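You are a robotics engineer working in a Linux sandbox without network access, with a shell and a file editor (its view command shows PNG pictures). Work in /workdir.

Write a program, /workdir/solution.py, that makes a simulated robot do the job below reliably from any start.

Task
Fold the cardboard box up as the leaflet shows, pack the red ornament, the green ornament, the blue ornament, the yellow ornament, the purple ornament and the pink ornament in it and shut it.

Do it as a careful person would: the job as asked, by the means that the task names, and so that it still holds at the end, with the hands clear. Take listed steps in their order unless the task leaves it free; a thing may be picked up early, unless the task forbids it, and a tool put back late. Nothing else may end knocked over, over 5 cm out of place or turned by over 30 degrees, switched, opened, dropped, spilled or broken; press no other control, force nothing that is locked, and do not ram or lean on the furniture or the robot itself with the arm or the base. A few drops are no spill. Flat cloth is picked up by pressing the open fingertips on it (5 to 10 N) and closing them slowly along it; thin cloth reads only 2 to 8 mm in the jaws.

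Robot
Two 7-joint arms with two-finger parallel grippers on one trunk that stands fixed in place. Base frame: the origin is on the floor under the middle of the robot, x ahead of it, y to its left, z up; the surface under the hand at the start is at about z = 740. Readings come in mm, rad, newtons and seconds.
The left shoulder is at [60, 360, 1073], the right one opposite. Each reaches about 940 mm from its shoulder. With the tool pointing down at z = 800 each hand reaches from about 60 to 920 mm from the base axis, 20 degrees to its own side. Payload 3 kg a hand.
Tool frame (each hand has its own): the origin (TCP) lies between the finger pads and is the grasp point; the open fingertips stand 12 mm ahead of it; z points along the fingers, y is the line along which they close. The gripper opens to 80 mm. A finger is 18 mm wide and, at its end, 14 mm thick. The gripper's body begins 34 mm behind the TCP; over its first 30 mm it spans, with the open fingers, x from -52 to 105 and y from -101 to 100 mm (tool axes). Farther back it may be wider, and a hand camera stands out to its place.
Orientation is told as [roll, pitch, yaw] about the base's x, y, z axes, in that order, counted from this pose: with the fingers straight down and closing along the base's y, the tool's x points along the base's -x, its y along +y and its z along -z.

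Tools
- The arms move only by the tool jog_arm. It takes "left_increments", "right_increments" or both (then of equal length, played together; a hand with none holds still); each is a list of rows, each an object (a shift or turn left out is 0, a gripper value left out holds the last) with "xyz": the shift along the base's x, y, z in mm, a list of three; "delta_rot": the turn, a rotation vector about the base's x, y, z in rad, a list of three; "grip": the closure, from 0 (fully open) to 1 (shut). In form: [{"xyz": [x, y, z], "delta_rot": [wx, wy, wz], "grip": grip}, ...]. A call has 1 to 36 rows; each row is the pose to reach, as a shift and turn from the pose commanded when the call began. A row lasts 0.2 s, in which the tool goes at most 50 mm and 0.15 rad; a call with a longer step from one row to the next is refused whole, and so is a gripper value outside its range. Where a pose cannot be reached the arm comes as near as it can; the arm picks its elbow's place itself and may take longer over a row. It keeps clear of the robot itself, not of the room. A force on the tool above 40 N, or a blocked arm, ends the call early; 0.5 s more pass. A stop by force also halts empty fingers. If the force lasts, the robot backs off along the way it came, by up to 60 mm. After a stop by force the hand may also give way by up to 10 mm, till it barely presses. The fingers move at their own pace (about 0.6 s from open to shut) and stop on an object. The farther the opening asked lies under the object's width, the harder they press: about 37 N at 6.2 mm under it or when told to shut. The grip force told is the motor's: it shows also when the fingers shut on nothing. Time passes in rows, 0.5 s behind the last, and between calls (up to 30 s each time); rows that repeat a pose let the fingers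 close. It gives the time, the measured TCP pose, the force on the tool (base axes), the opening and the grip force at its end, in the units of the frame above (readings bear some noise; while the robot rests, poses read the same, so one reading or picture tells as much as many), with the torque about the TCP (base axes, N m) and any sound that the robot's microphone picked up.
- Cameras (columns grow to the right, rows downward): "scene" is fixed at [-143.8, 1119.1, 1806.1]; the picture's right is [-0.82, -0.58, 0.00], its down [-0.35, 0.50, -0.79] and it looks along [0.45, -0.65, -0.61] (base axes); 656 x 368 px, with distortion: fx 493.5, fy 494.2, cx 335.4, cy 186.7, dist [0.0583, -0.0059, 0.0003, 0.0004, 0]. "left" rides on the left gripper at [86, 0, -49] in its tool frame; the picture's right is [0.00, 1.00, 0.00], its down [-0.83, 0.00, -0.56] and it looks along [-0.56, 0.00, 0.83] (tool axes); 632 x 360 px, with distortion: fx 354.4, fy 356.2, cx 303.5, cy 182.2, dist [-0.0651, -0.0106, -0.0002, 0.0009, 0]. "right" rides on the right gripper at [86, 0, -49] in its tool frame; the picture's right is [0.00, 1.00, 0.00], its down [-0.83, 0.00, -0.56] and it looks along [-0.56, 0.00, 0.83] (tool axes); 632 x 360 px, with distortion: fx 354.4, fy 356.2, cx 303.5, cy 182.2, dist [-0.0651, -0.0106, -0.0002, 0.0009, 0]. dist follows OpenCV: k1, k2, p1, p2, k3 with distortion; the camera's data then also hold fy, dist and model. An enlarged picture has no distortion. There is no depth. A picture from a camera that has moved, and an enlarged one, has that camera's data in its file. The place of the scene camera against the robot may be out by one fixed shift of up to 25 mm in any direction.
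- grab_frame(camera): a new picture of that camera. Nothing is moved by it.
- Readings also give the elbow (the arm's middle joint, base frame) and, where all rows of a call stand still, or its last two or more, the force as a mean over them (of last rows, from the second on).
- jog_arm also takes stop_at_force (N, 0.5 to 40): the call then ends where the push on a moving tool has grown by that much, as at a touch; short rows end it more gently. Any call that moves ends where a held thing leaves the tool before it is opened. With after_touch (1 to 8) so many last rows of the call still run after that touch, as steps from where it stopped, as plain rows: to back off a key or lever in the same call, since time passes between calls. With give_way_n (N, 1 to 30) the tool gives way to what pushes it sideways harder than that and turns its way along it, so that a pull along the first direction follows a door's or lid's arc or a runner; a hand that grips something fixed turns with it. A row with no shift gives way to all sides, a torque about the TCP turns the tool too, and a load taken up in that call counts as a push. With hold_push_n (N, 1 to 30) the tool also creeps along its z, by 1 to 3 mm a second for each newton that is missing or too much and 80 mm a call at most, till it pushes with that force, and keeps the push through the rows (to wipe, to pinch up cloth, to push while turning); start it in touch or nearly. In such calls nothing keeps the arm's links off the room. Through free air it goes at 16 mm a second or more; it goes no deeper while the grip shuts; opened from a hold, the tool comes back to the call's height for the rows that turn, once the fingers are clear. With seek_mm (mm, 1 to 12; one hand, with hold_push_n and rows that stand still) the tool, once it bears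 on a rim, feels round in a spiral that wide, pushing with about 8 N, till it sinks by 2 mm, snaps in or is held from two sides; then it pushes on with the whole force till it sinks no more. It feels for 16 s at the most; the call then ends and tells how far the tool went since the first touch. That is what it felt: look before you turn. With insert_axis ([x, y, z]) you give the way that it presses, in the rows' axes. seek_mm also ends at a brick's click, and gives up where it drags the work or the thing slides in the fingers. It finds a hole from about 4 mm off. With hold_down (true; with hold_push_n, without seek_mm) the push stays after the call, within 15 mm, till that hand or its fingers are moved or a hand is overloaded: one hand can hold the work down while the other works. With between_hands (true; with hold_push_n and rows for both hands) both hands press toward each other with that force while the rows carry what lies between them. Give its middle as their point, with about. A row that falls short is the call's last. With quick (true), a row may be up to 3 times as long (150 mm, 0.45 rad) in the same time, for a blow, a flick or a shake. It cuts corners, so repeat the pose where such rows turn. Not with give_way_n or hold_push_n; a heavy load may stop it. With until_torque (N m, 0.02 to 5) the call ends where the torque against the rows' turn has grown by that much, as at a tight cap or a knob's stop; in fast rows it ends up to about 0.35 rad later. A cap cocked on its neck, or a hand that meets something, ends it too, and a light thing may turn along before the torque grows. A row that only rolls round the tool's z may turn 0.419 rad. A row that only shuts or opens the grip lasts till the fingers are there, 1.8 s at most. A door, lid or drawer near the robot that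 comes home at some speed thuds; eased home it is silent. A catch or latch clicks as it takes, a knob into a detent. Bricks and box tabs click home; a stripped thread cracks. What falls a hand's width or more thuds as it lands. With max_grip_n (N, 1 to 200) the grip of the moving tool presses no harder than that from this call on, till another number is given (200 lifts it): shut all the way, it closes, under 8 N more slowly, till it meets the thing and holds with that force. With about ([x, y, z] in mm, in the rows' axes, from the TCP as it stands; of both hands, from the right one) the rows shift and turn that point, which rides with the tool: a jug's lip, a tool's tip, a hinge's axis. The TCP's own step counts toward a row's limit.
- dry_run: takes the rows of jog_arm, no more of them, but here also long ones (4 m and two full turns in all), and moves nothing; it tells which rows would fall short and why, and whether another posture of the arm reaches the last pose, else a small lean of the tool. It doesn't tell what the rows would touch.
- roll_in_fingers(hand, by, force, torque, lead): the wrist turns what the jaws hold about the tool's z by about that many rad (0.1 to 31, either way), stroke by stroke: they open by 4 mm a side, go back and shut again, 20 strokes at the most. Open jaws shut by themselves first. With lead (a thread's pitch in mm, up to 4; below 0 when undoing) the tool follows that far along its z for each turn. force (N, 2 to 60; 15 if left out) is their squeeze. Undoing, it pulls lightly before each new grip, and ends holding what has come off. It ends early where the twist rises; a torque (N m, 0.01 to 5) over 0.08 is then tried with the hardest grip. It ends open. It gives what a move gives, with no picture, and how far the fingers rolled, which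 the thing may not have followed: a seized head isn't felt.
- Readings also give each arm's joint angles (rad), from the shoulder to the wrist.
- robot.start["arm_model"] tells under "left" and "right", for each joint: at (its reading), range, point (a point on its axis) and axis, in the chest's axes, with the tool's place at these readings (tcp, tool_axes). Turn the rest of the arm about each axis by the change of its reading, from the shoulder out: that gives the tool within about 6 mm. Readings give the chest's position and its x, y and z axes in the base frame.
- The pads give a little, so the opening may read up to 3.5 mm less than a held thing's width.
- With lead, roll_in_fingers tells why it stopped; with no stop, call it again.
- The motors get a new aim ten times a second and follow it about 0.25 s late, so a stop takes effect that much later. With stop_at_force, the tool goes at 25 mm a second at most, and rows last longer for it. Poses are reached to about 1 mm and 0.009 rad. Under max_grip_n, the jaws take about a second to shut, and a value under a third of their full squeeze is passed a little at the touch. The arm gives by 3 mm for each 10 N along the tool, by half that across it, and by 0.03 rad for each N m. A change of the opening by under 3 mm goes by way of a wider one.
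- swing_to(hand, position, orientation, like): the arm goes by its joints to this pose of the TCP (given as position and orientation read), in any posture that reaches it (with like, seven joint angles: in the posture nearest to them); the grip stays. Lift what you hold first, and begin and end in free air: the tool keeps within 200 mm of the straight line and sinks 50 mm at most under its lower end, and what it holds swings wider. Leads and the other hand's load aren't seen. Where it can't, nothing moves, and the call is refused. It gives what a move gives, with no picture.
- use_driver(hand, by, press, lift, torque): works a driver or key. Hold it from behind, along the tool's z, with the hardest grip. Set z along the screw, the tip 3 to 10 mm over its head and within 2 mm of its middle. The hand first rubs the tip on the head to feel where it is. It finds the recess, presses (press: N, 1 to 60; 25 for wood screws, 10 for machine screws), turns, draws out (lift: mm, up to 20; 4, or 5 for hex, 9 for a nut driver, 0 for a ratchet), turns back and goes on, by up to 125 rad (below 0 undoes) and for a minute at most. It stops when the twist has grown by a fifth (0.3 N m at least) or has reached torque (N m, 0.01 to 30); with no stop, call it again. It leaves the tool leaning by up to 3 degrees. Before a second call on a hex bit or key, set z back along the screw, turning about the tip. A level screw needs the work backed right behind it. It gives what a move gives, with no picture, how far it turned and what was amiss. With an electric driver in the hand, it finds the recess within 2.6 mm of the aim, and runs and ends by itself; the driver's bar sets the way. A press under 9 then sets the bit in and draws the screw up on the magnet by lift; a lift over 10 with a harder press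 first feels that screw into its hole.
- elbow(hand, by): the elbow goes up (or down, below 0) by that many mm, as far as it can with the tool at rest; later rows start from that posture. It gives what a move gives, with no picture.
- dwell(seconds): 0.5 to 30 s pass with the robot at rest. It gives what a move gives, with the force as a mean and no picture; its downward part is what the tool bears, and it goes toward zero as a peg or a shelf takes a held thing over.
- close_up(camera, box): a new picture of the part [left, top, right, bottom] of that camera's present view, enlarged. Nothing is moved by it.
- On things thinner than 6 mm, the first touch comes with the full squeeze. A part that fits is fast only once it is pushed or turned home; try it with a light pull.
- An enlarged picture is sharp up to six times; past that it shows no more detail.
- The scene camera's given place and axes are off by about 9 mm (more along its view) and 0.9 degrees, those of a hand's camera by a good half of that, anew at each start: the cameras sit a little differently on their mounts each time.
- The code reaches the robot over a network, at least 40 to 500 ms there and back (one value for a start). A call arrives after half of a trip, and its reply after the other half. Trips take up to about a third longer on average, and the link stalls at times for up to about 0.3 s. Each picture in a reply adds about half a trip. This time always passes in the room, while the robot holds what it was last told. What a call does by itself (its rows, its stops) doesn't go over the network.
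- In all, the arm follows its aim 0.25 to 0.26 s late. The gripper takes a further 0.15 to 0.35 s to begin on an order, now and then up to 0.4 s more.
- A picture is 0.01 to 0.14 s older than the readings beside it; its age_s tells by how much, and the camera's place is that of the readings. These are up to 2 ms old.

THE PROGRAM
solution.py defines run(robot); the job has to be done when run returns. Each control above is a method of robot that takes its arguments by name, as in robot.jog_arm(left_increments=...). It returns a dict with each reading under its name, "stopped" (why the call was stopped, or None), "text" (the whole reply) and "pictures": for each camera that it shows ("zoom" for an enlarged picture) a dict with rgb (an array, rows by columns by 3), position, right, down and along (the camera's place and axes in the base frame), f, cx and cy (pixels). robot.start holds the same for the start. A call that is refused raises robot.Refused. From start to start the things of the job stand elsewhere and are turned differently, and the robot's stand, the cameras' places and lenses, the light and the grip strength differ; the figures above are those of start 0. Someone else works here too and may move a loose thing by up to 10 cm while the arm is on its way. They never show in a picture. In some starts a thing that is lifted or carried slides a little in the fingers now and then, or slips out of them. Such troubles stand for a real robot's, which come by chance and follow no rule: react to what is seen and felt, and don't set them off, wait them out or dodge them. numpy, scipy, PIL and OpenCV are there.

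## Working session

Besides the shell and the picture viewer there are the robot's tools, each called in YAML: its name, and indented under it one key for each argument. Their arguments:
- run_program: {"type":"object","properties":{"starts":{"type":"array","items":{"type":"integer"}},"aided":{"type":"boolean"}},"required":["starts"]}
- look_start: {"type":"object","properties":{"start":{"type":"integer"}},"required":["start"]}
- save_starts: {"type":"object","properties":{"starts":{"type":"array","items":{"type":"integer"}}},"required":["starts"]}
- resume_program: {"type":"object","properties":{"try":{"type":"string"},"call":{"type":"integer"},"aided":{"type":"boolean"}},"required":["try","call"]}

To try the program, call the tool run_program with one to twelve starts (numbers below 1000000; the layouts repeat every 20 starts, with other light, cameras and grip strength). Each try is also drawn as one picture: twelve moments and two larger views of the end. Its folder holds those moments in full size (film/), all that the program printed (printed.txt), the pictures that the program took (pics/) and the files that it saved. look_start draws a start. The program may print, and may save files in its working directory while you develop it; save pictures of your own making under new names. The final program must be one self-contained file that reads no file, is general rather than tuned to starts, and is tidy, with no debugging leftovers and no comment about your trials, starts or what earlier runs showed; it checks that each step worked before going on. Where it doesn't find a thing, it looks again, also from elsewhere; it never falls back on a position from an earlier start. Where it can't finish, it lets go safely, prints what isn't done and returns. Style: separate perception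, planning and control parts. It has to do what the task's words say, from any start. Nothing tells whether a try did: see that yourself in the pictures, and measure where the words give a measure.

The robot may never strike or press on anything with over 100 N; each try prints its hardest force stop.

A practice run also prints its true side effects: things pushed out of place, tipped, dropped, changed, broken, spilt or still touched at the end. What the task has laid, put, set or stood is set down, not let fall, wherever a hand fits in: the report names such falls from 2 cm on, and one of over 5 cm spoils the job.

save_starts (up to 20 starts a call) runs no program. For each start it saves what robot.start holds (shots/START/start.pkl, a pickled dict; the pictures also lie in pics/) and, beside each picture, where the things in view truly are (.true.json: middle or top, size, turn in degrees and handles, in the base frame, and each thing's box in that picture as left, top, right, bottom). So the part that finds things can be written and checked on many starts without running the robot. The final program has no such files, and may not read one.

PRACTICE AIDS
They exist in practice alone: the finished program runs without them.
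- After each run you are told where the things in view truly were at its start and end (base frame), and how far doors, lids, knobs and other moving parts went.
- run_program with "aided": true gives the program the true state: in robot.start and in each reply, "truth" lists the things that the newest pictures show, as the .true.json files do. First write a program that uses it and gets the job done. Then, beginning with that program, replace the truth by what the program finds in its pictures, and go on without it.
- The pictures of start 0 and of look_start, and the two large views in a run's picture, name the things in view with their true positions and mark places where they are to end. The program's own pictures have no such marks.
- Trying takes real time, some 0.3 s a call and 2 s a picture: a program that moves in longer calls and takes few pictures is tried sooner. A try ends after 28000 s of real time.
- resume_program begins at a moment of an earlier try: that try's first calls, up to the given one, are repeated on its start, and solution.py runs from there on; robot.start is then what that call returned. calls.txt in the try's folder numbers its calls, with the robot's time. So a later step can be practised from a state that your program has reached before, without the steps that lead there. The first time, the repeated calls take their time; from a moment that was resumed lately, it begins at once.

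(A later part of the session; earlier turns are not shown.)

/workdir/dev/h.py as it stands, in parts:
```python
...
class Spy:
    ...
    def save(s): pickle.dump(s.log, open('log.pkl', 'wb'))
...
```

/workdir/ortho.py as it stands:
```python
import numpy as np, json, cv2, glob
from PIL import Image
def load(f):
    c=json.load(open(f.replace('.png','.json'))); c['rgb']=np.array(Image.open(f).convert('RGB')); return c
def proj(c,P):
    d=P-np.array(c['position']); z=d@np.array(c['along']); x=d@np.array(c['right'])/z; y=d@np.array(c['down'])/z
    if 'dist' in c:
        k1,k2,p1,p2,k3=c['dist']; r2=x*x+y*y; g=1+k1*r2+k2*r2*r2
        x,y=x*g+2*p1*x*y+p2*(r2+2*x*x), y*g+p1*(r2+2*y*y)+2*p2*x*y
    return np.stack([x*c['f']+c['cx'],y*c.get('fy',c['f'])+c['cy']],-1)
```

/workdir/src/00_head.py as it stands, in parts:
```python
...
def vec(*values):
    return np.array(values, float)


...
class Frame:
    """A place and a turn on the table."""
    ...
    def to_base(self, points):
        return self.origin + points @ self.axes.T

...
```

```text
truly, parts that move: cardboard box lid turns from 90 (shut) to 0 (open) degrees: 0 at the start, 0 to 0 on the way, 0 at the end; cardboard box right lid wing turns from 90 (shut) to 0 (open) degrees: 0 at the start, 0 to 0 on the way, 0 at the end; cardboard box back wall turns from 90 (shut) to 0 (open) degrees: -0 at the start, -0 to -0 on the way, -0 at the end; cardboard box right back ear turns from 90 (shut) to 0 (open) degrees: 0 at the start, 0 to 0 on the way, 0 at the end; cardboard box lid flap turns from 90 (shut) to 0 (open) degrees: 0 at the start, 0 to 0 on the way, 0 at the end; cardboard box front wall turns from 90 (shut) to 0 (open) degrees: -0 at the start, -0 to -0 on the way, -0 at the end; cardboard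 box wall top turns from 90 (shut) to 0 (open) degrees: -0 at the start, -0 to -0 on the way, -0 at the end; cardboard box inner wall turns from 90 (shut) to 0 (open) degrees: 0 at the start, 0 to 0 on the way, 0 at the end
survey left [-0.4  0.9  0. ] [-0.  -0.2 -0.1]
survey right [1.6 1.6 0.6] [ 0.1 -0.  -0. ]
watch left [-0.8  0.7  0. ] [ 0.1 -0.  -0.2]
watch right [-0.4  0.   0.1] [-0.3  0.  -0.2]
watch2 left [-0.3  0.7  1.4] [ 0.1  0.1 -0.1]
watch2 right [0.  0.1 1.5] [-0.4  0.  -0.3]
{'name': 'cardboard box', 'centre': [386.0, 134.0, 741.0], 'size': [173.0, 138.0, 3.0], 'yaw': -72.0, 'tilt': 0, 'foot_top_z': [740.0, 743.0], 'n': 12}

start 3: the program ran to its end; ended at 10 s after 12 calls; force stops 0; side effects: none; picture: runs/061_start3/film.png
truly, at the start (base frame, mm): cardboard box middle [524.0, 150.0, 741.0], turned -96.0 degrees; red ornament middle [423.0, -48.0, 754.0], turned -90.0 degrees; cardboard box inside top [525.0, 150.0, 743.0], turned -96.0 degrees; green ornament middle [423.0, -124.0, 754.0], turned -73.0 degrees; blue ornament middle [499.0, -48.0, 754.0], turned -56.0 degrees; yellow ornament middle [499.0, -124.0, 754.0], turned -39.0 degrees; purple ornament middle [575.0, -48.0, 754.0], turned -22.0 degrees; pink ornament middle [575.0, -124.0, 754.0], turned -5.0 degrees; blue t-shirt middle [477.0, -310.0, 766.0]; grey tray middle [468.0, -310.0, 760.0], turned 90.0 degrees; drying board middle [499.0, -86.0, 743.0], turned -90.0 degrees; folded red t-shirt middle [713.0, -272.0, 770.0], turned -89.0 degrees; folded red t-shirt middle [707.0, -268.0, 750.0], turned -91.0 degrees; cardboard box left side middle [536.0, 256.0, 741.0], turned to 0.0 degrees (shut 90.0, open 0.0); cardboard box left back ear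 middle [623.0, 245.0, 741.0], turned to 0.0 degrees (shut 90.0, open 0.0); cardboard box back wall middle [612.0, 140.0, 741.0], turned to 0.0 degrees (shut 90.0, open 0.0)
truly, at the end (base frame, mm): cardboard box middle [524.0, 150.0, 741.0], turned -96.0 degrees; red ornament middle [423.0, -48.0, 754.0], turned -90.0 degrees; cardboard box inside top [525.0, 150.0, 743.0], turned -96.0 degrees; green ornament middle [423.0, -124.0, 754.0], turned -73.0 degrees; blue ornament middle [499.0, -48.0, 754.0], turned -56.0 degrees; yellow ornament middle [499.0, -124.0, 754.0], turned -39.0 degrees; purple ornament middle [575.0, -48.0, 754.0], turned -22.0 degrees; pink ornament middle [575.0, -124.0, 754.0], turned -5.0 degrees; cardboard box right back ear middle [599.0, 35.0, 741.0], turned to 0.0 degrees (shut 90.0, open 0.0); cardboard box left back ear middle [623.0, 245.0, 741.0], turned to 0.0 degrees (shut 90.0, open 0.0); cardboard box left side middle [536.0, 256.0, 741.0], turned to 0.0 degrees (shut 90.0, open 0.0); cardboard box right side middle [512.0, 45.0, 741.0], turned to 0.0 degrees (shut 90.0, open 0.0); cardboard box back wall middle [612.0, 140.0, 741.0], turned to 0.0 degrees (shut 90.0, open 0.0); cardboard box right lid wing middle [686.0, 35.0, 742.0], turned to 0.0 degrees (shut 90.0, open 0.0); cardboard box left lid wing middle [708.0, 226.0, 742.0], turned to 0.0 degrees (shut 90.0, open 0.0); cardboard box lid middle [695.0, 131.0, 742.0], turned to 0.0 degrees (shut 90.0, open 0.0)
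truly, parts that move: cardboard box left side turns from 90 (shut) to 0 (open) degrees: 0 at the start, 0 to 0 on the way, 0 at the end; cardboard box left back ear turns from 90 (shut) to 0 (open) degrees: 0 at the start, 0 to 0 on the way, 0 at the end; cardboard box back wall turns from 90 (shut) to 0 (open) degrees: 0 at the start, 0 to 0 on the way, 0 at the end; cardboard box right back ear turns from 90 (shut) to 0 (open) degrees: 0 at the start, 0 to 0 on the way, 0 at the end; cardboard box right side turns from 90 (shut) to 0 (open) degrees: 0 at the start, 0 to 0 on the way, 0 at the end; cardboard box right lid wing turns from 90 (shut) to 0 (open) degrees: 0 at the start, 0 to 0 on the way, 0 at the end; cardboard box left front ear turns from 90 (shut) to 0 (open) degrees: -0 at the start, -0 to -0 on the way, -0 at the end; cardboard box right front ear turns from 90 (shut) to 0 (open) degrees: -0 at the start, -0 to -0 on the way, -0 at the end
survey left [-0.4  2.4  1.3] [ 0.   0.1 -0.2]
survey right [ 1.2 -0.6 -1.2] [-0.  -0.2 -0.1]
watch left [0.6 0.7 0.7] [-0.   0.1  0.1]
watch right [0.7 0.  0.4] [-0.2  0.1 -0.1]
watch2 left [ 0.1 -1.8  1.2] [0.1 0.1 0.2]
watch2 right [ 1.6  0.7 -0.6] [-0.2  0.1 -0.2]
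{'name': 'cardboard box', 'centre': [524.0, 150.0, 741.0], 'size': [173.0, 138.0, 3.0], 'yaw': -96.0, 'tilt': 0, 'foot_top_z': [740.0, 743.0], 'n': 12}

start 4: the program ran to its end; ended at 10 s after 12 calls; force stops 0; side effects: none; picture: runs/061_start4/film.png
truly, at the start (base frame, mm): cardboard box middle [391.0, 154.0, 741.0], turned -82.0 degrees; red ornament middle [364.0, -40.0, 754.0], turned -84.0 degrees; cardboard box inside top [392.0, 155.0, 743.0], turned -82.0 degrees; green ornament middle [372.0, -116.0, 754.0], turned -67.0 degrees; blue ornament middle [439.0, -32.0, 754.0], turned -50.0 degrees; yellow ornament middle [448.0, -107.0, 754.0], turned -33.0 degrees; purple ornament middle [515.0, -23.0, 754.0], turned -16.0 degrees; pink ornament middle [523.0, -99.0, 754.0], turned 1.0 degrees; cardboard box left lid wing middle [550.0, 274.0, 741.0], turned to 0.0 degrees (shut 90.0, open 0.0); cardboard box lid middle [561.0, 178.0, 741.0], turned to 0.0 degrees (shut 90.0, open 0.0); cardboard box left back ear middle [463.0, 272.0, 741.0], turned to 0.0 degrees (shut 90.0, open 0.0); cardboard box back wall middle [479.0, 167.0, 741.0], turned to -0.0 degrees (shut 90.0, open 0.0); blue t-shirt middle [377.0, -310.0, 766.0]; cardboard box lid flap middle [640.0, 190.0, 741.0], turned to 0.0 degrees (shut 90.0, open 0.0); folded red t-shirt middle [613.0, -272.0, 770.0], turned -89.0 degrees; grey tray middle [368.0, -310.0, 760.0], turned 90.0 degrees
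truly, at the end (base frame, mm): cardboard box middle [391.0, 154.0, 741.0], turned -82.0 degrees; red ornament middle [364.0, -40.0, 754.0], turned -84.0 degrees; cardboard box inside top [392.0, 155.0, 743.0], turned -82.0 degrees; green ornament middle [372.0, -116.0, 754.0], turned -67.0 degrees; blue ornament middle [439.0, -32.0, 754.0], turned -50.0 degrees; yellow ornament middle [448.0, -107.0, 754.0], turned -33.0 degrees; purple ornament middle [515.0, -23.0, 754.0], turned -16.0 degrees; pink ornament middle [523.0, -99.0, 754.0], turned 1.0 degrees; cardboard box left back ear middle [463.0, 272.0, 741.0], turned to 0.0 degrees (shut 90.0, open 0.0); cardboard box right back ear middle [493.0, 62.0, 741.0], turned to 0.0 degrees (shut 90.0, open 0.0); cardboard box right side middle [405.0, 49.0, 741.0], turned to 0.0 degrees (shut 90.0, open 0.0); cardboard box left side middle [376.0, 260.0, 741.0], turned to 0.0 degrees (shut 90.0, open 0.0); cardboard box back wall middle [479.0, 167.0, 741.0], turned to -0.0 degrees (shut 90.0, open 0.0); cardboard box left lid wing middle [550.0, 274.0, 741.0], turned to 0.0 degrees (shut 90.0, open 0.0); cardboard box lid middle [561.0, 178.0, 741.0], turned to 0.0 degrees (shut 90.0, open 0.0); drying board middle [444.0, -70.0, 743.0], turned -84.0 degrees
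truly, parts that move: cardboard box left lid wing turns from 90 (shut) to 0 (open) degrees: 0 at the start, 0 to 0 on the way, 0 at the end; cardboard box lid turns from 90 (shut) to 0 (open) degrees: 0 at the start, 0 to 0 on the way, 0 at the end; cardboard box left back ear turns from 90 (shut) to 0 (open) degrees: 0 at the start, 0 to 0 on the way, 0 at the end; cardboard box back wall turns from 90 (shut) to 0 (open) degrees: -0 at the start, -0 to -0 on the way, -0 at the end; cardboard box lid flap turns from 90 (shut) to 0 (open) degrees: 0 at the start, 0 to 0 on the way, 0 at the end; cardboard box front wall turns from 90 (shut) to 0 (open) degrees: -0 at the start, -0 to -0 on the way, -0 at the end; cardboard box wall top turns from 90 (shut) to 0 (open) degrees: -0 at the start, -0 to -0 on the way, -0 at the end; cardboard box inner wall turns from 90 (shut) to 0 (open) degrees: 0 at the start, 0 to 0 on the way, 0 at the end
survey left [-0.6  1.7  0.6] [-0. -0.  0.]
survey right [-2.1  1.3  1.7] [-0.  -0.1 -0.1]
watch left [ 1.2 -0.7  0.4] [ 0.2 -0.1  0.1]
watch right [0.  0.7 1.4] [-0.   0.3  0. ]
watch2 left [ 0.5  1.3 -0.8] [0.2 0.  0.1]
watch2 right [-2.5 -1.8  0.9] [ 0.   0.3 -0.1]
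{'name': 'cardboard box', 'centre': [391.0, 154.0, 741.0], 'size': [173.0, 138.0, 3.0], 'yaw': -82.0, 'tilt': 0, 'foot_top_z': [740.0, 743.0], 'n': 12}

start 5: the program ran to its end; ended at 12 s after 12 calls; force stops 0; side effects: none; picture: runs/061_start5/film.png
truly, at the start (base frame, mm): cardboard box middle [609.0, 150.0, 741.0], turned -77.0 degrees; red ornament middle [462.0, -34.0, 754.0], turned -96.0 degrees; cardboard box inside top [611.0, 150.0, 743.0], turned -77.0 degrees; green ornament middle [454.0, -109.0, 754.0], turned -79.0 degrees; blue ornament middle [538.0, -41.0, 754.0], turned -62.0 degrees; yellow ornament middle [530.0, -117.0, 754.0], turned -45.0 degrees; purple ornament middle [613.0, -49.0, 754.0], turned -28.0 degrees; pink ornament middle [606.0, -125.0, 754.0], turned -11.0 degrees; blue t-shirt middle [577.0, -310.0, 766.0]; grey tray middle [568.0, -310.0, 760.0], turned 90.0 degrees; folded red t-shirt middle [813.0, -272.0, 770.0], turned -89.0 degrees; cardboard box left side middle [585.0, 253.0, 741.0], turned to 0.0 degrees (shut 90.0, open 0.0); green t-shirt middle [601.0, 434.0, 766.0]; folded red t-shirt middle [807.0, -268.0, 750.0], turned -91.0 degrees; cardboard box left front ear middle [497.0, 232.0, 741.0], turned to 0.0 degrees (shut 90.0, open 0.0); cardboard box left back ear middle [671.0, 273.0, 741.0], turned to 0.0 degrees (shut 90.0, open 0.0)
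truly, at the end (base frame, mm): cardboard box middle [609.0, 150.0, 741.0], turned -77.0 degrees; red ornament middle [462.0, -34.0, 754.0], turned -96.0 degrees; cardboard box inside top [611.0, 150.0, 743.0], turned -77.0 degrees; blue ornament middle [538.0, -41.0, 754.0], turned -62.0 degrees; yellow ornament middle [530.0, -117.0, 754.0], turned -45.0 degrees; purple ornament middle [613.0, -49.0, 754.0], turned -28.0 degrees; pink ornament middle [606.0, -125.0, 754.0], turned -11.0 degrees; cardboard box left back ear middle [671.0, 273.0, 741.0], turned to 0.0 degrees (shut 90.0, open 0.0); cardboard box right side middle [633.0, 46.0, 741.0], turned to 0.0 degrees (shut 90.0, open 0.0); cardboard box right back ear middle [719.0, 67.0, 741.0], turned to 0.0 degrees (shut 90.0, open 0.0); cardboard box back wall middle [696.0, 170.0, 741.0], turned to -0.0 degrees (shut 90.0, open 0.0); cardboard box left side middle [585.0, 253.0, 741.0], turned to 0.0 degrees (shut 90.0, open 0.0); cardboard box left lid wing middle [757.0, 284.0, 741.0], turned to 0.0 degrees (shut 90.0, open 0.0); cardboard box lid middle [777.0, 189.0, 741.0], turned to 0.0 degrees (shut 90.0, open 0.0); cardboard box right front ear middle [546.0, 26.0, 741.0], turned to 0.0 degrees (shut 90.0, open 0.0); cardboard box right lid wing middle [801.0, 96.0, 741.0], turned to 0.0 degrees (shut 90.0, open 0.0)
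truly, parts that move: cardboard box left side turns from 90 (shut) to 0 (open) degrees: 0 at the start, 0 to 0 on the way, 0 at the end; cardboard box left front ear turns from 90 (shut) to 0 (open) degrees: 0 at the start, 0 to 0 on the way, 0 at the end; cardboard box left back ear turns from 90 (shut) to 0 (open) degrees: 0 at the start, 0 to 0 on the way, 0 at the end; cardboard box right front ear turns from 90 (shut) to 0 (open) degrees: 0 at the start, 0 to 0 on the way, 0 at the end; cardboard box right side turns from 90 (shut) to 0 (open) degrees: 0 at the start, 0 to 0 on the way, 0 at the end; cardboard box right back ear turns from 90 (shut) to 0 (open) degrees: 0 at the start, 0 to 0 on the way, 0 at the end; cardboard box back wall turns from 90 (shut) to 0 (open) degrees: -0 at the start, -0 to -0 on the way, -0 at the end; cardboard box left lid wing turns from 90 (shut) to 0 (open) degrees: 0 at the start, 0 to 0 on the way, 0 at the end
survey left [0.9 1.5 1. ] [0.2 0.  0.1]
survey right [-0.8 -0.2  1.2] [ 0.2 -0.2 -0.2]
watch left [ 0.6  0.4 -1.1] [ 0.   0.1 -0.1]
watch right [0.2 0.4 0.5] [-0.1 -0.1  0. ]
watch2 left [-0.1  0.5 -1. ] [ 0.   0.1 -0. ]
watch2 right [-0.6 -1.4  0.5] [ 0.  -0.1  0.1]
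{'name': 'cardboard box', 'centre': [609.0, 150.0, 741.0], 'size': [173.0, 138.0, 3.0], 'yaw': -77.0, 'tilt': 0, 'foot_top_z': [740.0, 743.0], 'n': 12}

start 6: the program ran to its end; ended at 11 s after 12 calls; force stops 0; side effects: none; picture: runs/061_start6/film.png
truly, at the start (base frame, mm): cardboard box middle [388.0, 148.0, 741.0], turned -103.0 degrees; red ornament middle [403.0, -45.0, 754.0], turned -91.0 degrees; cardboard box inside top [389.0, 147.0, 743.0], turned -103.0 degrees; green ornament middle [402.0, -121.0, 754.0], turned -74.0 degrees; blue ornament middle [479.0, -46.0, 754.0], turned -57.0 degrees; yellow ornament middle [479.0, -122.0, 754.0], turned -40.0 degrees; purple ornament middle [555.0, -47.0, 754.0], turned -23.0 degrees; pink ornament middle [554.0, -123.0, 754.0], turned -6.0 degrees; folded red t-shirt middle [663.0, -272.0, 770.0], turned -89.0 degrees; cardboard box lid middle [556.0, 110.0, 741.0], turned to -0.0 degrees (shut 90.0, open 0.0); cardboard box left lid wing middle [579.0, 204.0, 741.0], turned to 0.0 degrees (shut 90.0, open 0.0); cardboard box back wall middle [474.0, 128.0, 741.0], turned to -0.0 degrees (shut 90.0, open 0.0); cardboard box lid flap middle [633.0, 93.0, 741.0], turned to 0.0 degrees (shut 90.0, open 0.0); folded red t-shirt middle [657.0, -268.0, 750.0], turned -91.0 degrees; cardboard box left back ear middle [496.0, 232.0, 741.0], turned to 0.0 degrees (shut 90.0, open 0.0); blue t-shirt middle [427.0, -310.0, 766.0]
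truly, at the end (base frame, mm): cardboard box middle [388.0, 148.0, 741.0], turned -103.0 degrees; red ornament middle [403.0, -45.0, 754.0], turned -91.0 degrees; cardboard box inside top [389.0, 147.0, 743.0], turned -103.0 degrees; green ornament middle [402.0, -121.0, 754.0], turned -74.0 degrees; blue ornament middle [479.0, -46.0, 754.0], turned -57.0 degrees; yellow ornament middle [479.0, -122.0, 754.0], turned -40.0 degrees; purple ornament middle [555.0, -47.0, 754.0], turned -23.0 degrees; pink ornament middle [554.0, -123.0, 754.0], turned -6.0 degrees; cardboard box left side middle [411.0, 251.0, 741.0], turned to 0.0 degrees (shut 90.0, open 0.0); cardboard box left back ear middle [496.0, 232.0, 741.0], turned to 0.0 degrees (shut 90.0, open 0.0); cardboard box right back ear middle [450.0, 25.0, 741.0], turned to 0.0 degrees (shut 90.0, open 0.0); cardboard box back wall middle [474.0, 128.0, 741.0], turned to -0.0 degrees (shut 90.0, open 0.0); cardboard box right side middle [364.0, 44.0, 741.0], turned to 0.0 degrees (shut 90.0, open 0.0); cardboard box right lid wing middle [537.0, 15.0, 741.0], turned to 0.0 degrees (shut 90.0, open 0.0); cardboard box lid middle [556.0, 110.0, 741.0], turned to -0.0 degrees (shut 90.0, open 0.0); cardboard box left front ear middle [323.0, 271.0, 741.0], turned to 0.0 degrees (shut 90.0, open 0.0)
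truly, parts that move: cardboard box lid turns from 90 (shut) to 0 (open) degrees: -0 at the start, -0 to -0 on the way, -0 at the end; cardboard box left lid wing turns from 90 (shut) to 0 (open) degrees: 0 at the start, 0 to 0 on the way, 0 at the end; cardboard box back wall turns from 90 (shut) to 0 (open) degrees: -0 at the start, -0 to -0 on the way, -0 at the end; cardboard box lid flap turns from 90 (shut) to 0 (open) degrees: 0 at the start, 0 to 0 on the way, 0 at the end; cardboard box left back ear turns from 90 (shut) to 0 (open) degrees: 0 at the start, 0 to 0 on the way, 0 at the end; cardboard box front wall turns from 90 (shut) to 0 (open) degrees: -0 at the start, -0 to -0 on the way, -0 at the end; cardboard box wall top turns from 90 (shut) to 0 (open) degrees: -0 at the start, -0 to -0 on the way, -0 at the end; cardboard box inner wall turns from 90 (shut) to 0 (open) degrees: -0 at the start, -0 to -0 on the way, -0 at the end
survey left [ 0.5 -0.2 -0.2] [ 0.1 -0.1 -0.1]
survey right [ 0.1  1.9 -0.4] [-0.1  0.1  0.1]
watch left [ 0.5 -0.2 -0.5] [ 0.1  0.1 -0.2]
watch right [ 1.4 -0.7  0.7] [0.1 0.2 0.1]
watch2 left [ 0.2 -0.3 -1.3] [ 0.1  0.1 -0.1]
watch2 right [-0.3  1.5  2. ] [0.1 0.3 0.1]
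{'name': 'cardboard box', 'centre': [388.0, 148.0, 741.0], 'size': [173.0, 138.0, 3.0], 'yaw': -103.0, 'tilt': 0, 'foot_top_z': [740.0, 743.0], 'n': 12}

start 7: the program ran to its end; ended at 14 s after 12 calls; force stops 0; side effects: none; picture: runs/061_start7/film.png
truly, at the start (base frame, mm): cardboard box middle [459.0, 135.0, 741.0], turned -80.0 degrees; red ornament middle [410.0, -44.0, 754.0], turned -83.0 degrees; cardboard box inside top [461.0, 135.0, 743.0], turned -80.0 degrees; green ornament middle [419.0, -119.0, 754.0], turned -66.0 degrees; blue ornament middle [485.0, -35.0, 754.0], turned -49.0 degrees; yellow ornament middle [494.0, -110.0, 754.0], turned -32.0 degrees; purple ornament middle [561.0, -26.0, 754.0], turned -15.0 degrees; pink ornament middle [570.0, -102.0, 754.0], turned 2.0 degrees; folded red t-shirt middle [663.0, -272.0, 770.0], turned -89.0 degrees; cardboard box left back ear middle [527.0, 255.0, 741.0], turned to 0.0 degrees (shut 90.0, open 0.0); cardboard box left lid wing middle [614.0, 261.0, 741.0], turned to 0.0 degrees (shut 90.0, open 0.0); folded red t-shirt middle [657.0, -268.0, 750.0], turned -91.0 degrees; blue t-shirt middle [427.0, -310.0, 766.0]; cardboard box left side middle [440.0, 240.0, 741.0], turned to 0.0 degrees (shut 90.0, open 0.0); green t-shirt middle [451.0, 434.0, 766.0]; cardboard box back wall middle [546.0, 151.0, 741.0], turned to -0.0 degrees (shut 90.0, open 0.0)
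truly, at the end (base frame, mm): cardboard box middle [459.0, 135.0, 741.0], turned -80.0 degrees; red ornament middle [410.0, -44.0, 754.0], turned -83.0 degrees; cardboard box inside top [461.0, 135.0, 743.0], turned -80.0 degrees; green ornament middle [419.0, -119.0, 754.0], turned -66.0 degrees; blue ornament middle [485.0, -35.0, 754.0], turned -49.0 degrees; yellow ornament middle [494.0, -110.0, 754.0], turned -32.0 degrees; purple ornament middle [561.0, -26.0, 754.0], turned -15.0 degrees; pink ornament middle [570.0, -102.0, 754.0], turned 2.0 degrees; cardboard box left back ear middle [527.0, 255.0, 741.0], turned to 0.0 degrees (shut 90.0, open 0.0); cardboard box right side middle [478.0, 31.0, 741.0], turned to 0.0 degrees (shut 90.0, open 0.0); cardboard box right back ear middle [564.0, 46.0, 741.0], turned to 0.0 degrees (shut 90.0, open 0.0); cardboard box back wall middle [546.0, 151.0, 741.0], turned to -0.0 degrees (shut 90.0, open 0.0); cardboard box left side middle [440.0, 240.0, 741.0], turned to 0.0 degrees (shut 90.0, open 0.0); cardboard box left lid wing middle [614.0, 261.0, 741.0], turned to 0.0 degrees (shut 90.0, open 0.0); drying board middle [490.0, -73.0, 743.0], turned -83.0 degrees; cardboard box lid middle [628.0, 165.0, 741.0], turned to 0.0 degrees (shut 90.0, open 0.0)
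truly, parts that move: cardboard box left back ear turns from 90 (shut) to 0 (open) degrees: 0 at the start, 0 to 0 on the way, 0 at the end; cardboard box left lid wing turns from 90 (shut) to 0 (open) degrees: 0 at the start, 0 to 0 on the way, 0 at the end; cardboard box left side turns from 90 (shut) to 0 (open) degrees: 0 at the start, 0 to 0 on the way, 0 at the end; cardboard box back wall turns from 90 (shut) to 0 (open) degrees: -0 at the start, -0 to -0 on the way, -0 at the end; cardboard box inner wall turns from 90 (shut) to 0 (open) degrees: 0 at the start, 0 to 0 on the way, 0 at the end; cardboard box wall top turns from 90 (shut) to 0 (open) degrees: -0 at the start, -0 to -0 on the way, -0 at the end; cardboard box front wall turns from 90 (shut) to 0 (open) degrees: -0 at the start, -0 to -0 on the way, -0 at the end; cardboard box right front ear turns from 90 (shut) to 0 (open) degrees: 0 at the start, 0 to 0 on the way, 0 at the end
survey left [-0.3  0.1  0.2] [-0.2 -0.1 -0.1]
survey right [0.3 0.7 1. ] [-0.1 -0.1 -0.2]
watch left [-0.6  0.5 -0.1] [0.  0.  0.1]
watch right [0.5 0.2 0.6] [-0.1 -0.1 -0.2]
watch2 left [ 0.1  0.3 -0.5] [-0.  0. -0.]
watch2 right [ 0.5 -0.3  0.7] [-0.1  0.  -0.2]
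{'name': 'cardboard box', 'centre': [459.0, 135.0, 741.0], 'size': [173.0, 138.0, 3.0], 'yaw': -80.0, 'tilt': 0, 'foot_top_z': [740.0, 743.0], 'n': 12}

start 8: the program ran to its end; ended at 9 s after 12 calls; force stops 0; side effects: none; picture: runs/061_start8/film.png
truly, at the start (base frame, mm): cardboard box middle [412.0, 119.0, 741.0], turned -95.0 degrees; red ornament middle [421.0, -87.0, 754.0], turned -92.0 degrees; cardboard box inside top [414.0, 119.0, 743.0], turned -95.0 degrees; green ornament middle [418.0, -163.0, 754.0], turned -75.0 degrees; blue ornament middle [497.0, -90.0, 754.0], turned -58.0 degrees; yellow ornament middle [494.0, -166.0, 754.0], turned -41.0 degrees; purple ornament middle [573.0, -93.0, 754.0], turned -24.0 degrees; pink ornament middle [570.0, -169.0, 754.0], turned -7.0 degrees; cardboard box left back ear middle [510.0, 216.0, 741.0], turned to 0.0 degrees (shut 90.0, open 0.0); cardboard box left lid wing middle [595.0, 199.0, 741.0], turned to 0.0 degrees (shut 90.0, open 0.0); cardboard box left side middle [422.0, 225.0, 741.0], turned to 0.0 degrees (shut 90.0, open 0.0); cardboard box lid middle [584.0, 103.0, 741.0], turned to -0.0 degrees (shut 90.0, open 0.0); cardboard box back wall middle [501.0, 111.0, 741.0], turned to -0.0 degrees (shut 90.0, open 0.0); green t-shirt middle [451.0, 384.0, 766.0]; cream tray middle [460.0, 385.0, 760.0], turned -90.0 degrees; cardboard box lid flap middle [663.0, 96.0, 741.0], turned to 0.0 degrees (shut 90.0, open 0.0)
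truly, at the end (base frame, mm): cardboard box middle [412.0, 119.0, 741.0], turned -95.0 degrees; red ornament middle [421.0, -87.0, 754.0], turned -92.0 degrees; cardboard box inside top [414.0, 119.0, 743.0], turned -95.0 degrees; green ornament middle [418.0, -163.0, 754.0], turned -75.0 degrees; blue ornament middle [497.0, -90.0, 754.0], turned -58.0 degrees; yellow ornament middle [494.0, -166.0, 754.0], turned -41.0 degrees; purple ornament middle [573.0, -93.0, 754.0], turned -24.0 degrees; pink ornament middle [570.0, -169.0, 754.0], turned -7.0 degrees; cardboard box right back ear middle [490.0, 6.0, 741.0], turned to 0.0 degrees (shut 90.0, open 0.0); cardboard box left back ear middle [510.0, 216.0, 741.0], turned to 0.0 degrees (shut 90.0, open 0.0); cardboard box left side middle [422.0, 225.0, 741.0], turned to 0.0 degrees (shut 90.0, open 0.0); cardboard box right side middle [403.0, 13.0, 741.0], turned to 0.0 degrees (shut 90.0, open 0.0); cardboard box back wall middle [501.0, 111.0, 741.0], turned to -0.0 degrees (shut 90.0, open 0.0); cardboard box right lid wing middle [577.0, 7.0, 741.0], turned to 0.0 degrees (shut 90.0, open 0.0); cardboard box left lid wing middle [595.0, 199.0, 741.0], turned to 0.0 degrees (shut 90.0, open 0.0); cardboard box lid middle [584.0, 103.0, 741.0], turned to -0.0 degrees (shut 90.0, open 0.0)
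truly, parts that move: cardboard box left back ear turns from 90 (shut) to 0 (open) degrees: 0 at the start, 0 to 0 on the way, 0 at the end; cardboard box left lid wing turns from 90 (shut) to 0 (open) degrees: 0 at the start, 0 to 0 on the way, 0 at the end; cardboard box left side turns from 90 (shut) to 0 (open) degrees: 0 at the start, 0 to 0 on the way, 0 at the end; cardboard box lid turns from 90 (shut) to 0 (open) degrees: -0 at the start, -0 to -0 on the way, -0 at the end; cardboard box back wall turns from 90 (shut) to 0 (open) degrees: -0 at the start, -0 to -0 on the way, -0 at the end; cardboard box lid flap turns from 90 (shut) to 0 (open) degrees: 0 at the start, 0 to 0 on the way, 0 at the end; cardboard box wall top turns from 90 (shut) to 0 (open) degrees: -0 at the start, -0 to -0 on the way, -0 at the end; cardboard box inner wall turns from 90 (shut) to 0 (open) degrees: -0 at the start, -0 to -0 on the way, -0 at the end
survey left [-1.3 -0.4 -0.9] [0.1 0.1 0.1]
survey right [-0.3  1.2 -1. ] [ 0.1 -0.2 -0. ]
watch left [ 0.5  0.1 -0.1] [-0.1  0.2 -0.1]
watch right [ 0.  -1.4  0.1] [0.1 0.1 0.1]
watch2 left [-0.4 -0.5  3.3] [ 0.   0.2 -0. ]
watch2 right [ 2.  -1.4  0.4] [0.1 0.1 0. ]
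{'name': 'cardboard box', 'centre': [412.0, 119.0, 741.0], 'size': [173.0, 138.0, 3.0], 'yaw': -95.0, 'tilt': 0, 'foot_top_z': [740.0, 743.0], 'n': 12}

start 9: the program ran to its end; ended at 13 s after 12 calls; force stops 0; side effects: none; picture: runs/061_start9/film.png
truly, at the start (base frame, mm): cardboard box middle [432.0, 150.0, 741.0], turned -78.0 degrees; red ornament middle [419.0, -43.0, 754.0], turned -91.0 degrees; cardboard box inside top [433.0, 150.0, 743.0], turned -78.0 degrees; green ornament middle [418.0, -119.0, 754.0], turned -74.0 degrees; blue ornament middle [495.0, -44.0, 754.0], turned -57.0 degrees; yellow ornament middle [494.0, -120.0, 754.0], turned -40.0 degrees; purple ornament middle [571.0, -45.0, 754.0], turned -23.0 degrees; pink ornament middle [570.0, -121.0, 754.0], turned -6.0 degrees; cardboard box back wall middle [519.0, 168.0, 741.0], turned to -0.0 degrees (shut 90.0, open 0.0); blue t-shirt middle [427.0, -310.0, 766.0]; folded red t-shirt middle [663.0, -272.0, 770.0], turned -89.0 degrees; cardboard box lid middle [600.0, 185.0, 741.0], turned to 0.0 degrees (shut 90.0, open 0.0); folded red t-shirt middle [657.0, -268.0, 750.0], turned -91.0 degrees; cardboard box left back ear middle [496.0, 271.0, 741.0], turned to 0.0 degrees (shut 90.0, open 0.0); grey tray middle [418.0, -310.0, 760.0], turned 90.0 degrees; cardboard box left lid wing middle [583.0, 280.0, 741.0], turned to 0.0 degrees (shut 90.0, open 0.0)
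truly, at the end (base frame, mm): cardboard box middle [432.0, 150.0, 741.0], turned -78.0 degrees; red ornament middle [419.0, -43.0, 754.0], turned -91.0 degrees; cardboard box inside top [433.0, 150.0, 743.0], turned -78.0 degrees; green ornament middle [418.0, -119.0, 754.0], turned -74.0 degrees; blue ornament middle [495.0, -44.0, 754.0], turned -57.0 degrees; yellow ornament middle [494.0, -120.0, 754.0], turned -40.0 degrees; purple ornament middle [571.0, -45.0, 754.0], turned -23.0 degrees; pink ornament middle [570.0, -121.0, 754.0], turned -6.0 degrees; cardboard box left back ear middle [496.0, 271.0, 741.0], turned to 0.0 degrees (shut 90.0, open 0.0); cardboard box right side middle [453.0, 46.0, 741.0], turned to 0.0 degrees (shut 90.0, open 0.0); cardboard box right back ear middle [539.0, 64.0, 741.0], turned to 0.0 degrees (shut 90.0, open 0.0); cardboard box back wall middle [519.0, 168.0, 741.0], turned to -0.0 degrees (shut 90.0, open 0.0); cardboard box left side middle [410.0, 254.0, 741.0], turned to 0.0 degrees (shut 90.0, open 0.0); cardboard box left lid wing middle [583.0, 280.0, 741.0], turned to 0.0 degrees (shut 90.0, open 0.0); cardboard box lid middle [600.0, 185.0, 741.0], turned to 0.0 degrees (shut 90.0, open 0.0); cardboard box right lid wing middle [622.0, 91.0, 741.0], turned to 0.0 degrees (shut 90.0, open 0.0)
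truly, parts that move: cardboard box back wall turns from 90 (shut) to 0 (open) degrees: -0 at the start, -0 to -0 on the way, -0 at the end; cardboard box lid turns from 90 (shut) to 0 (open) degrees: 0 at the start, 0 to 0 on the way, 0 at the end; cardboard box left back ear turns from 90 (shut) to 0 (open) degrees: 0 at the start, 0 to 0 on the way, 0 at the end; cardboard box left lid wing turns from 90 (shut) to 0 (open) degrees: 0 at the start, 0 to 0 on the way, 0 at the end; cardboard box right side turns from 90 (shut) to 0 (open) degrees: 0 at the start, 0 to 0 on the way, 0 at the end; cardboard box right back ear turns from 90 (shut) to 0 (open) degrees: 0 at the start, 0 to 0 on the way, 0 at the end; cardboard box right front ear turns from 90 (shut) to 0 (open) degrees: 0 at the start, 0 to 0 on the way, 0 at the end; cardboard box left side turns from 90 (shut) to 0 (open) degrees: 0 at the start, 0 to 0 on the way, 0 at the end
survey left [ 0.3  0.5 -2.3] [ 0.   0.2 -0.2]
survey right [ 1.  -2.8 -1. ] [-0.  -0.1 -0.1]
watch left [ 0.2  0.6 -0.6] [ 0.2 -0.1  0.1]
watch right [ 0.5  0.3 -0.7] [0.1 0.  0. ]
watch2 left [-0.4  0.  -2. ] [ 0.2 -0.1  0.2]
watch2 right [ 1.9 -0.3  2.8] [-0.  0.  0.]
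{'name': 'cardboard box', 'centre': [432.0, 150.0, 741.0], 'size': [173.0, 138.0, 3.0], 'yaw': -78.0, 'tilt': 0, 'foot_top_z': [740.0, 743.0], 'n': 12}
```

```bash
cd /workdir
cat > dev/off.py <<'E'
import glob, pickle, time, sys
for _f in sorted(glob.glob('/workdir/src/[0-9]*.py')): exec(compile(open(_f).read(),_f,'exec'))
from PIL import Image
np.set_printoptions(precision=2,suppress=True,linewidth=200)
def load(run):
    L=pickle.load(open(glob.glob(f'/workdir/runs/{run}*/log.pkl')[0],'rb'))
    for n,tag,name,kw,d in L:
        for p in d['pictures'].values(): p['rgb']=cv2.imdecode(p['rgb'],1)
    return L
def pics(L): return [(n,tag,c,p,d) for n,tag,name,kw,d in L for c,p in d['pictures'].items()]
def sheet(ims,name='m.png',cols=3,scale=1):
    if scale!=1: ims=[cv2.resize(i,None,fx=scale,fy=scale,interpolation=cv2.INTER_AREA) for i in ims]
    ims=[np.dstack([i]*3) if i.ndim==2 else i for i in ims]
    h=max(i.shape[0] for i in ims); w=max(i.shape[1] for i in ims); n=-(-len(ims)//cols)
    o=np.zeros((h*n,w*min(cols,len(ims)),3),np.uint8)
    for k,i in enumerate(ims): o[k//cols*h:k//cols*h+i.shape[0],k%cols*w:k%cols*w+i.shape[1]]=i
    Image.fromarray(o).save('/workdir/'+name)
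E
cat > /tmp/a.py <<'E'
exec(open('/workdir/dev/off.py').read())
ims=[]
for s in (2,5,6,8):
    P=[p for p in pics(load(f'061_start{s}')) if p[0]>1]
    ims+=[P[k][3]['rgb'] for k in (0,1,2,4)]
sheet(ims,cols=4,scale=.75)
E
python3 /tmp/a.py
```

```text
(no output)
```

View /workdir/m.png

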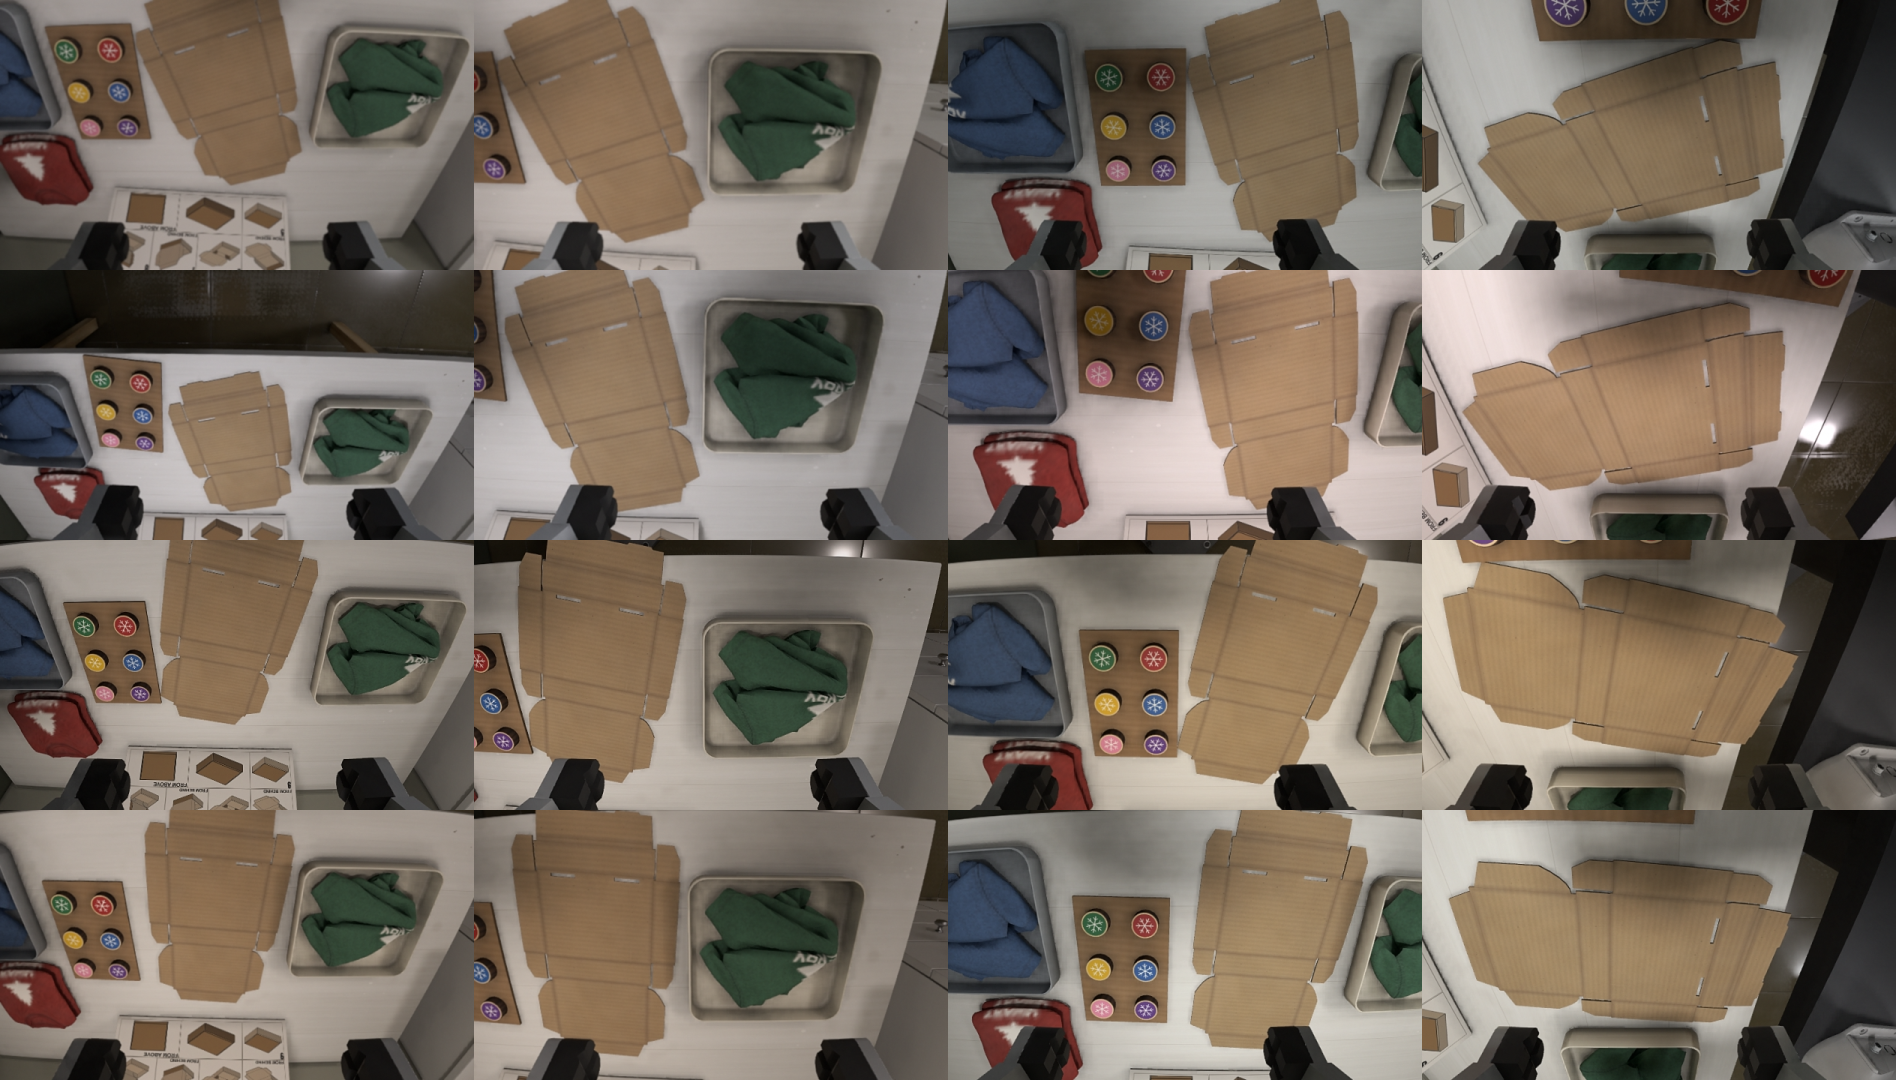

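```bash
cd /workdir && cat > /tmp/a.py <<'E'
exec(open('/workdir/dev/off.py').read())
from ortho import proj
for s in range(10):
    L=load(f'061_start{s}'); P=[p for p in pics(L) if p[0]>1]
    T={t['name']:t for l in L for t in l[4].get('truth') or []}
    t=T['cardboard box']; B=Frame(*t['centre'][:2],t['yaw']+90)
    for k in (0,1,2,3,4):
        p=P[k][3]; Lg=np.log(cv2.GaussianBlur(p['rgb'],(0,0),1.5)+6.)
        def at(X):
            q=proj(p,np.array(X,float)).round().astype(int)
            if not(0<=q[0]<632 and 0<=q[1]<360): return '  --  --  --'
            l=Lg[q[1],q[0]]; return '%4d%4d%4d'%(np.exp(l.mean()),100*(l[0]-l[2]),100*(l[1]-(l[0]+l[2])/2))
        r=np.array(T['red ornament']['centre']); b=np.array(T['blue ornament']['centre']); m=(r+b)/2; m[2]=746
        if s in(1,4,5,6): print(s,P[k][1][:5],P[k][2][0],'table',at(B.to_base(vec(260,120,0))),at(B.to_base(vec(260,-100,0))),'card',at(B.to_base(vec(0,0,0))),at(B.to_base(vec(180,0,0))),'board',at(m))
ims=[]
for s in (1,4,5,6):
    P=[p for p in pics(load(f'061_start{s}')) if p[0]>1]
    for k in (1,3,4):
        Lg=np.log(cv2.GaussianBlur(P[k][3]['rgb'].astype(np.float32),(0,0),.8)+6.); t=Lg[...,0]-Lg[...,2]
        ims.append(np.clip((t+.2)*255,0,255).astype(np.uint8))
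sheet(ims,cols=3,scale=.7)
E
python3 /tmp/a.py
```

```text
1 overv l table  147   8   2  156   6   1 card   94  48   5  100  48   5 board   66  55   4
1 surve l table  172   7   2  184   7   1 card  108  48   4  117  47   5 board   --  --  --
1 surve r table   20  19   0  178   9   0 card  109  51   3  112  51   4 board   49  60   4
1 watch l table  112   9   1  174   7   1 card  108  48   5  113  47   4 board   46  63   5
1 watch r table  121  11   0  174   9   0 card  109  51   4  112  51   4 board   --  --  --
4 overv l table  188   1   0  196   0   0 card  131  39   3  130  39   2 board  100  45   0
4 surve l table  204   0   0   50  -1   0 card  141  38   3  142  38   3 board   84  44   1
4 surve r table  156   0   0  252  -1   0 card  150  36   5  161  37   4 board   92  44   2
4 watch l table  199   0   0  200   0   0 card  132  39   3  132  40   3 board   52  51   2
4 watch r table  256   0   0  254   0   0 card  163  37   4  168  38   4 board   --  --  --
5 overv l table  184   3  -1  172   2  -1 card  128  42   2  126  41   2 board   92  48   2
5 surve l table  189   2   0   32   0   0 card  127  43   2  127  42   3 board   --  --  --
5 surve r table  210   9  -2  172   8  -3 card  145  47   2  140  48   1 board   66  57  -1
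5 watch l table  192   3  -1  190   2  -1 card  133  40   2  130  42   2 board   42  55   1
5 watch r table  180   9  -1  209   8  -2 card  147  46   1  141  47   2 board   --  --  --
6 overv l table  179  10   0  184  10   0 card  109  51   3  115  51   4 board   84  57   3
6 surve l table  185  10   0  190   9   0 card  115  51   4  121  50   4 board   83  57   4
6 surve r table   16  18   3  207  12   1 card  129  53   6  133  53   6 board   94  61   4
6 watch l table  159  10   0   33  11   0 card  101  51   4  106  51   4 board   60  57   3
6 watch r table  211  12   1  218  12   1 card  132  51   5  141  51   6 board   --  --  --
```

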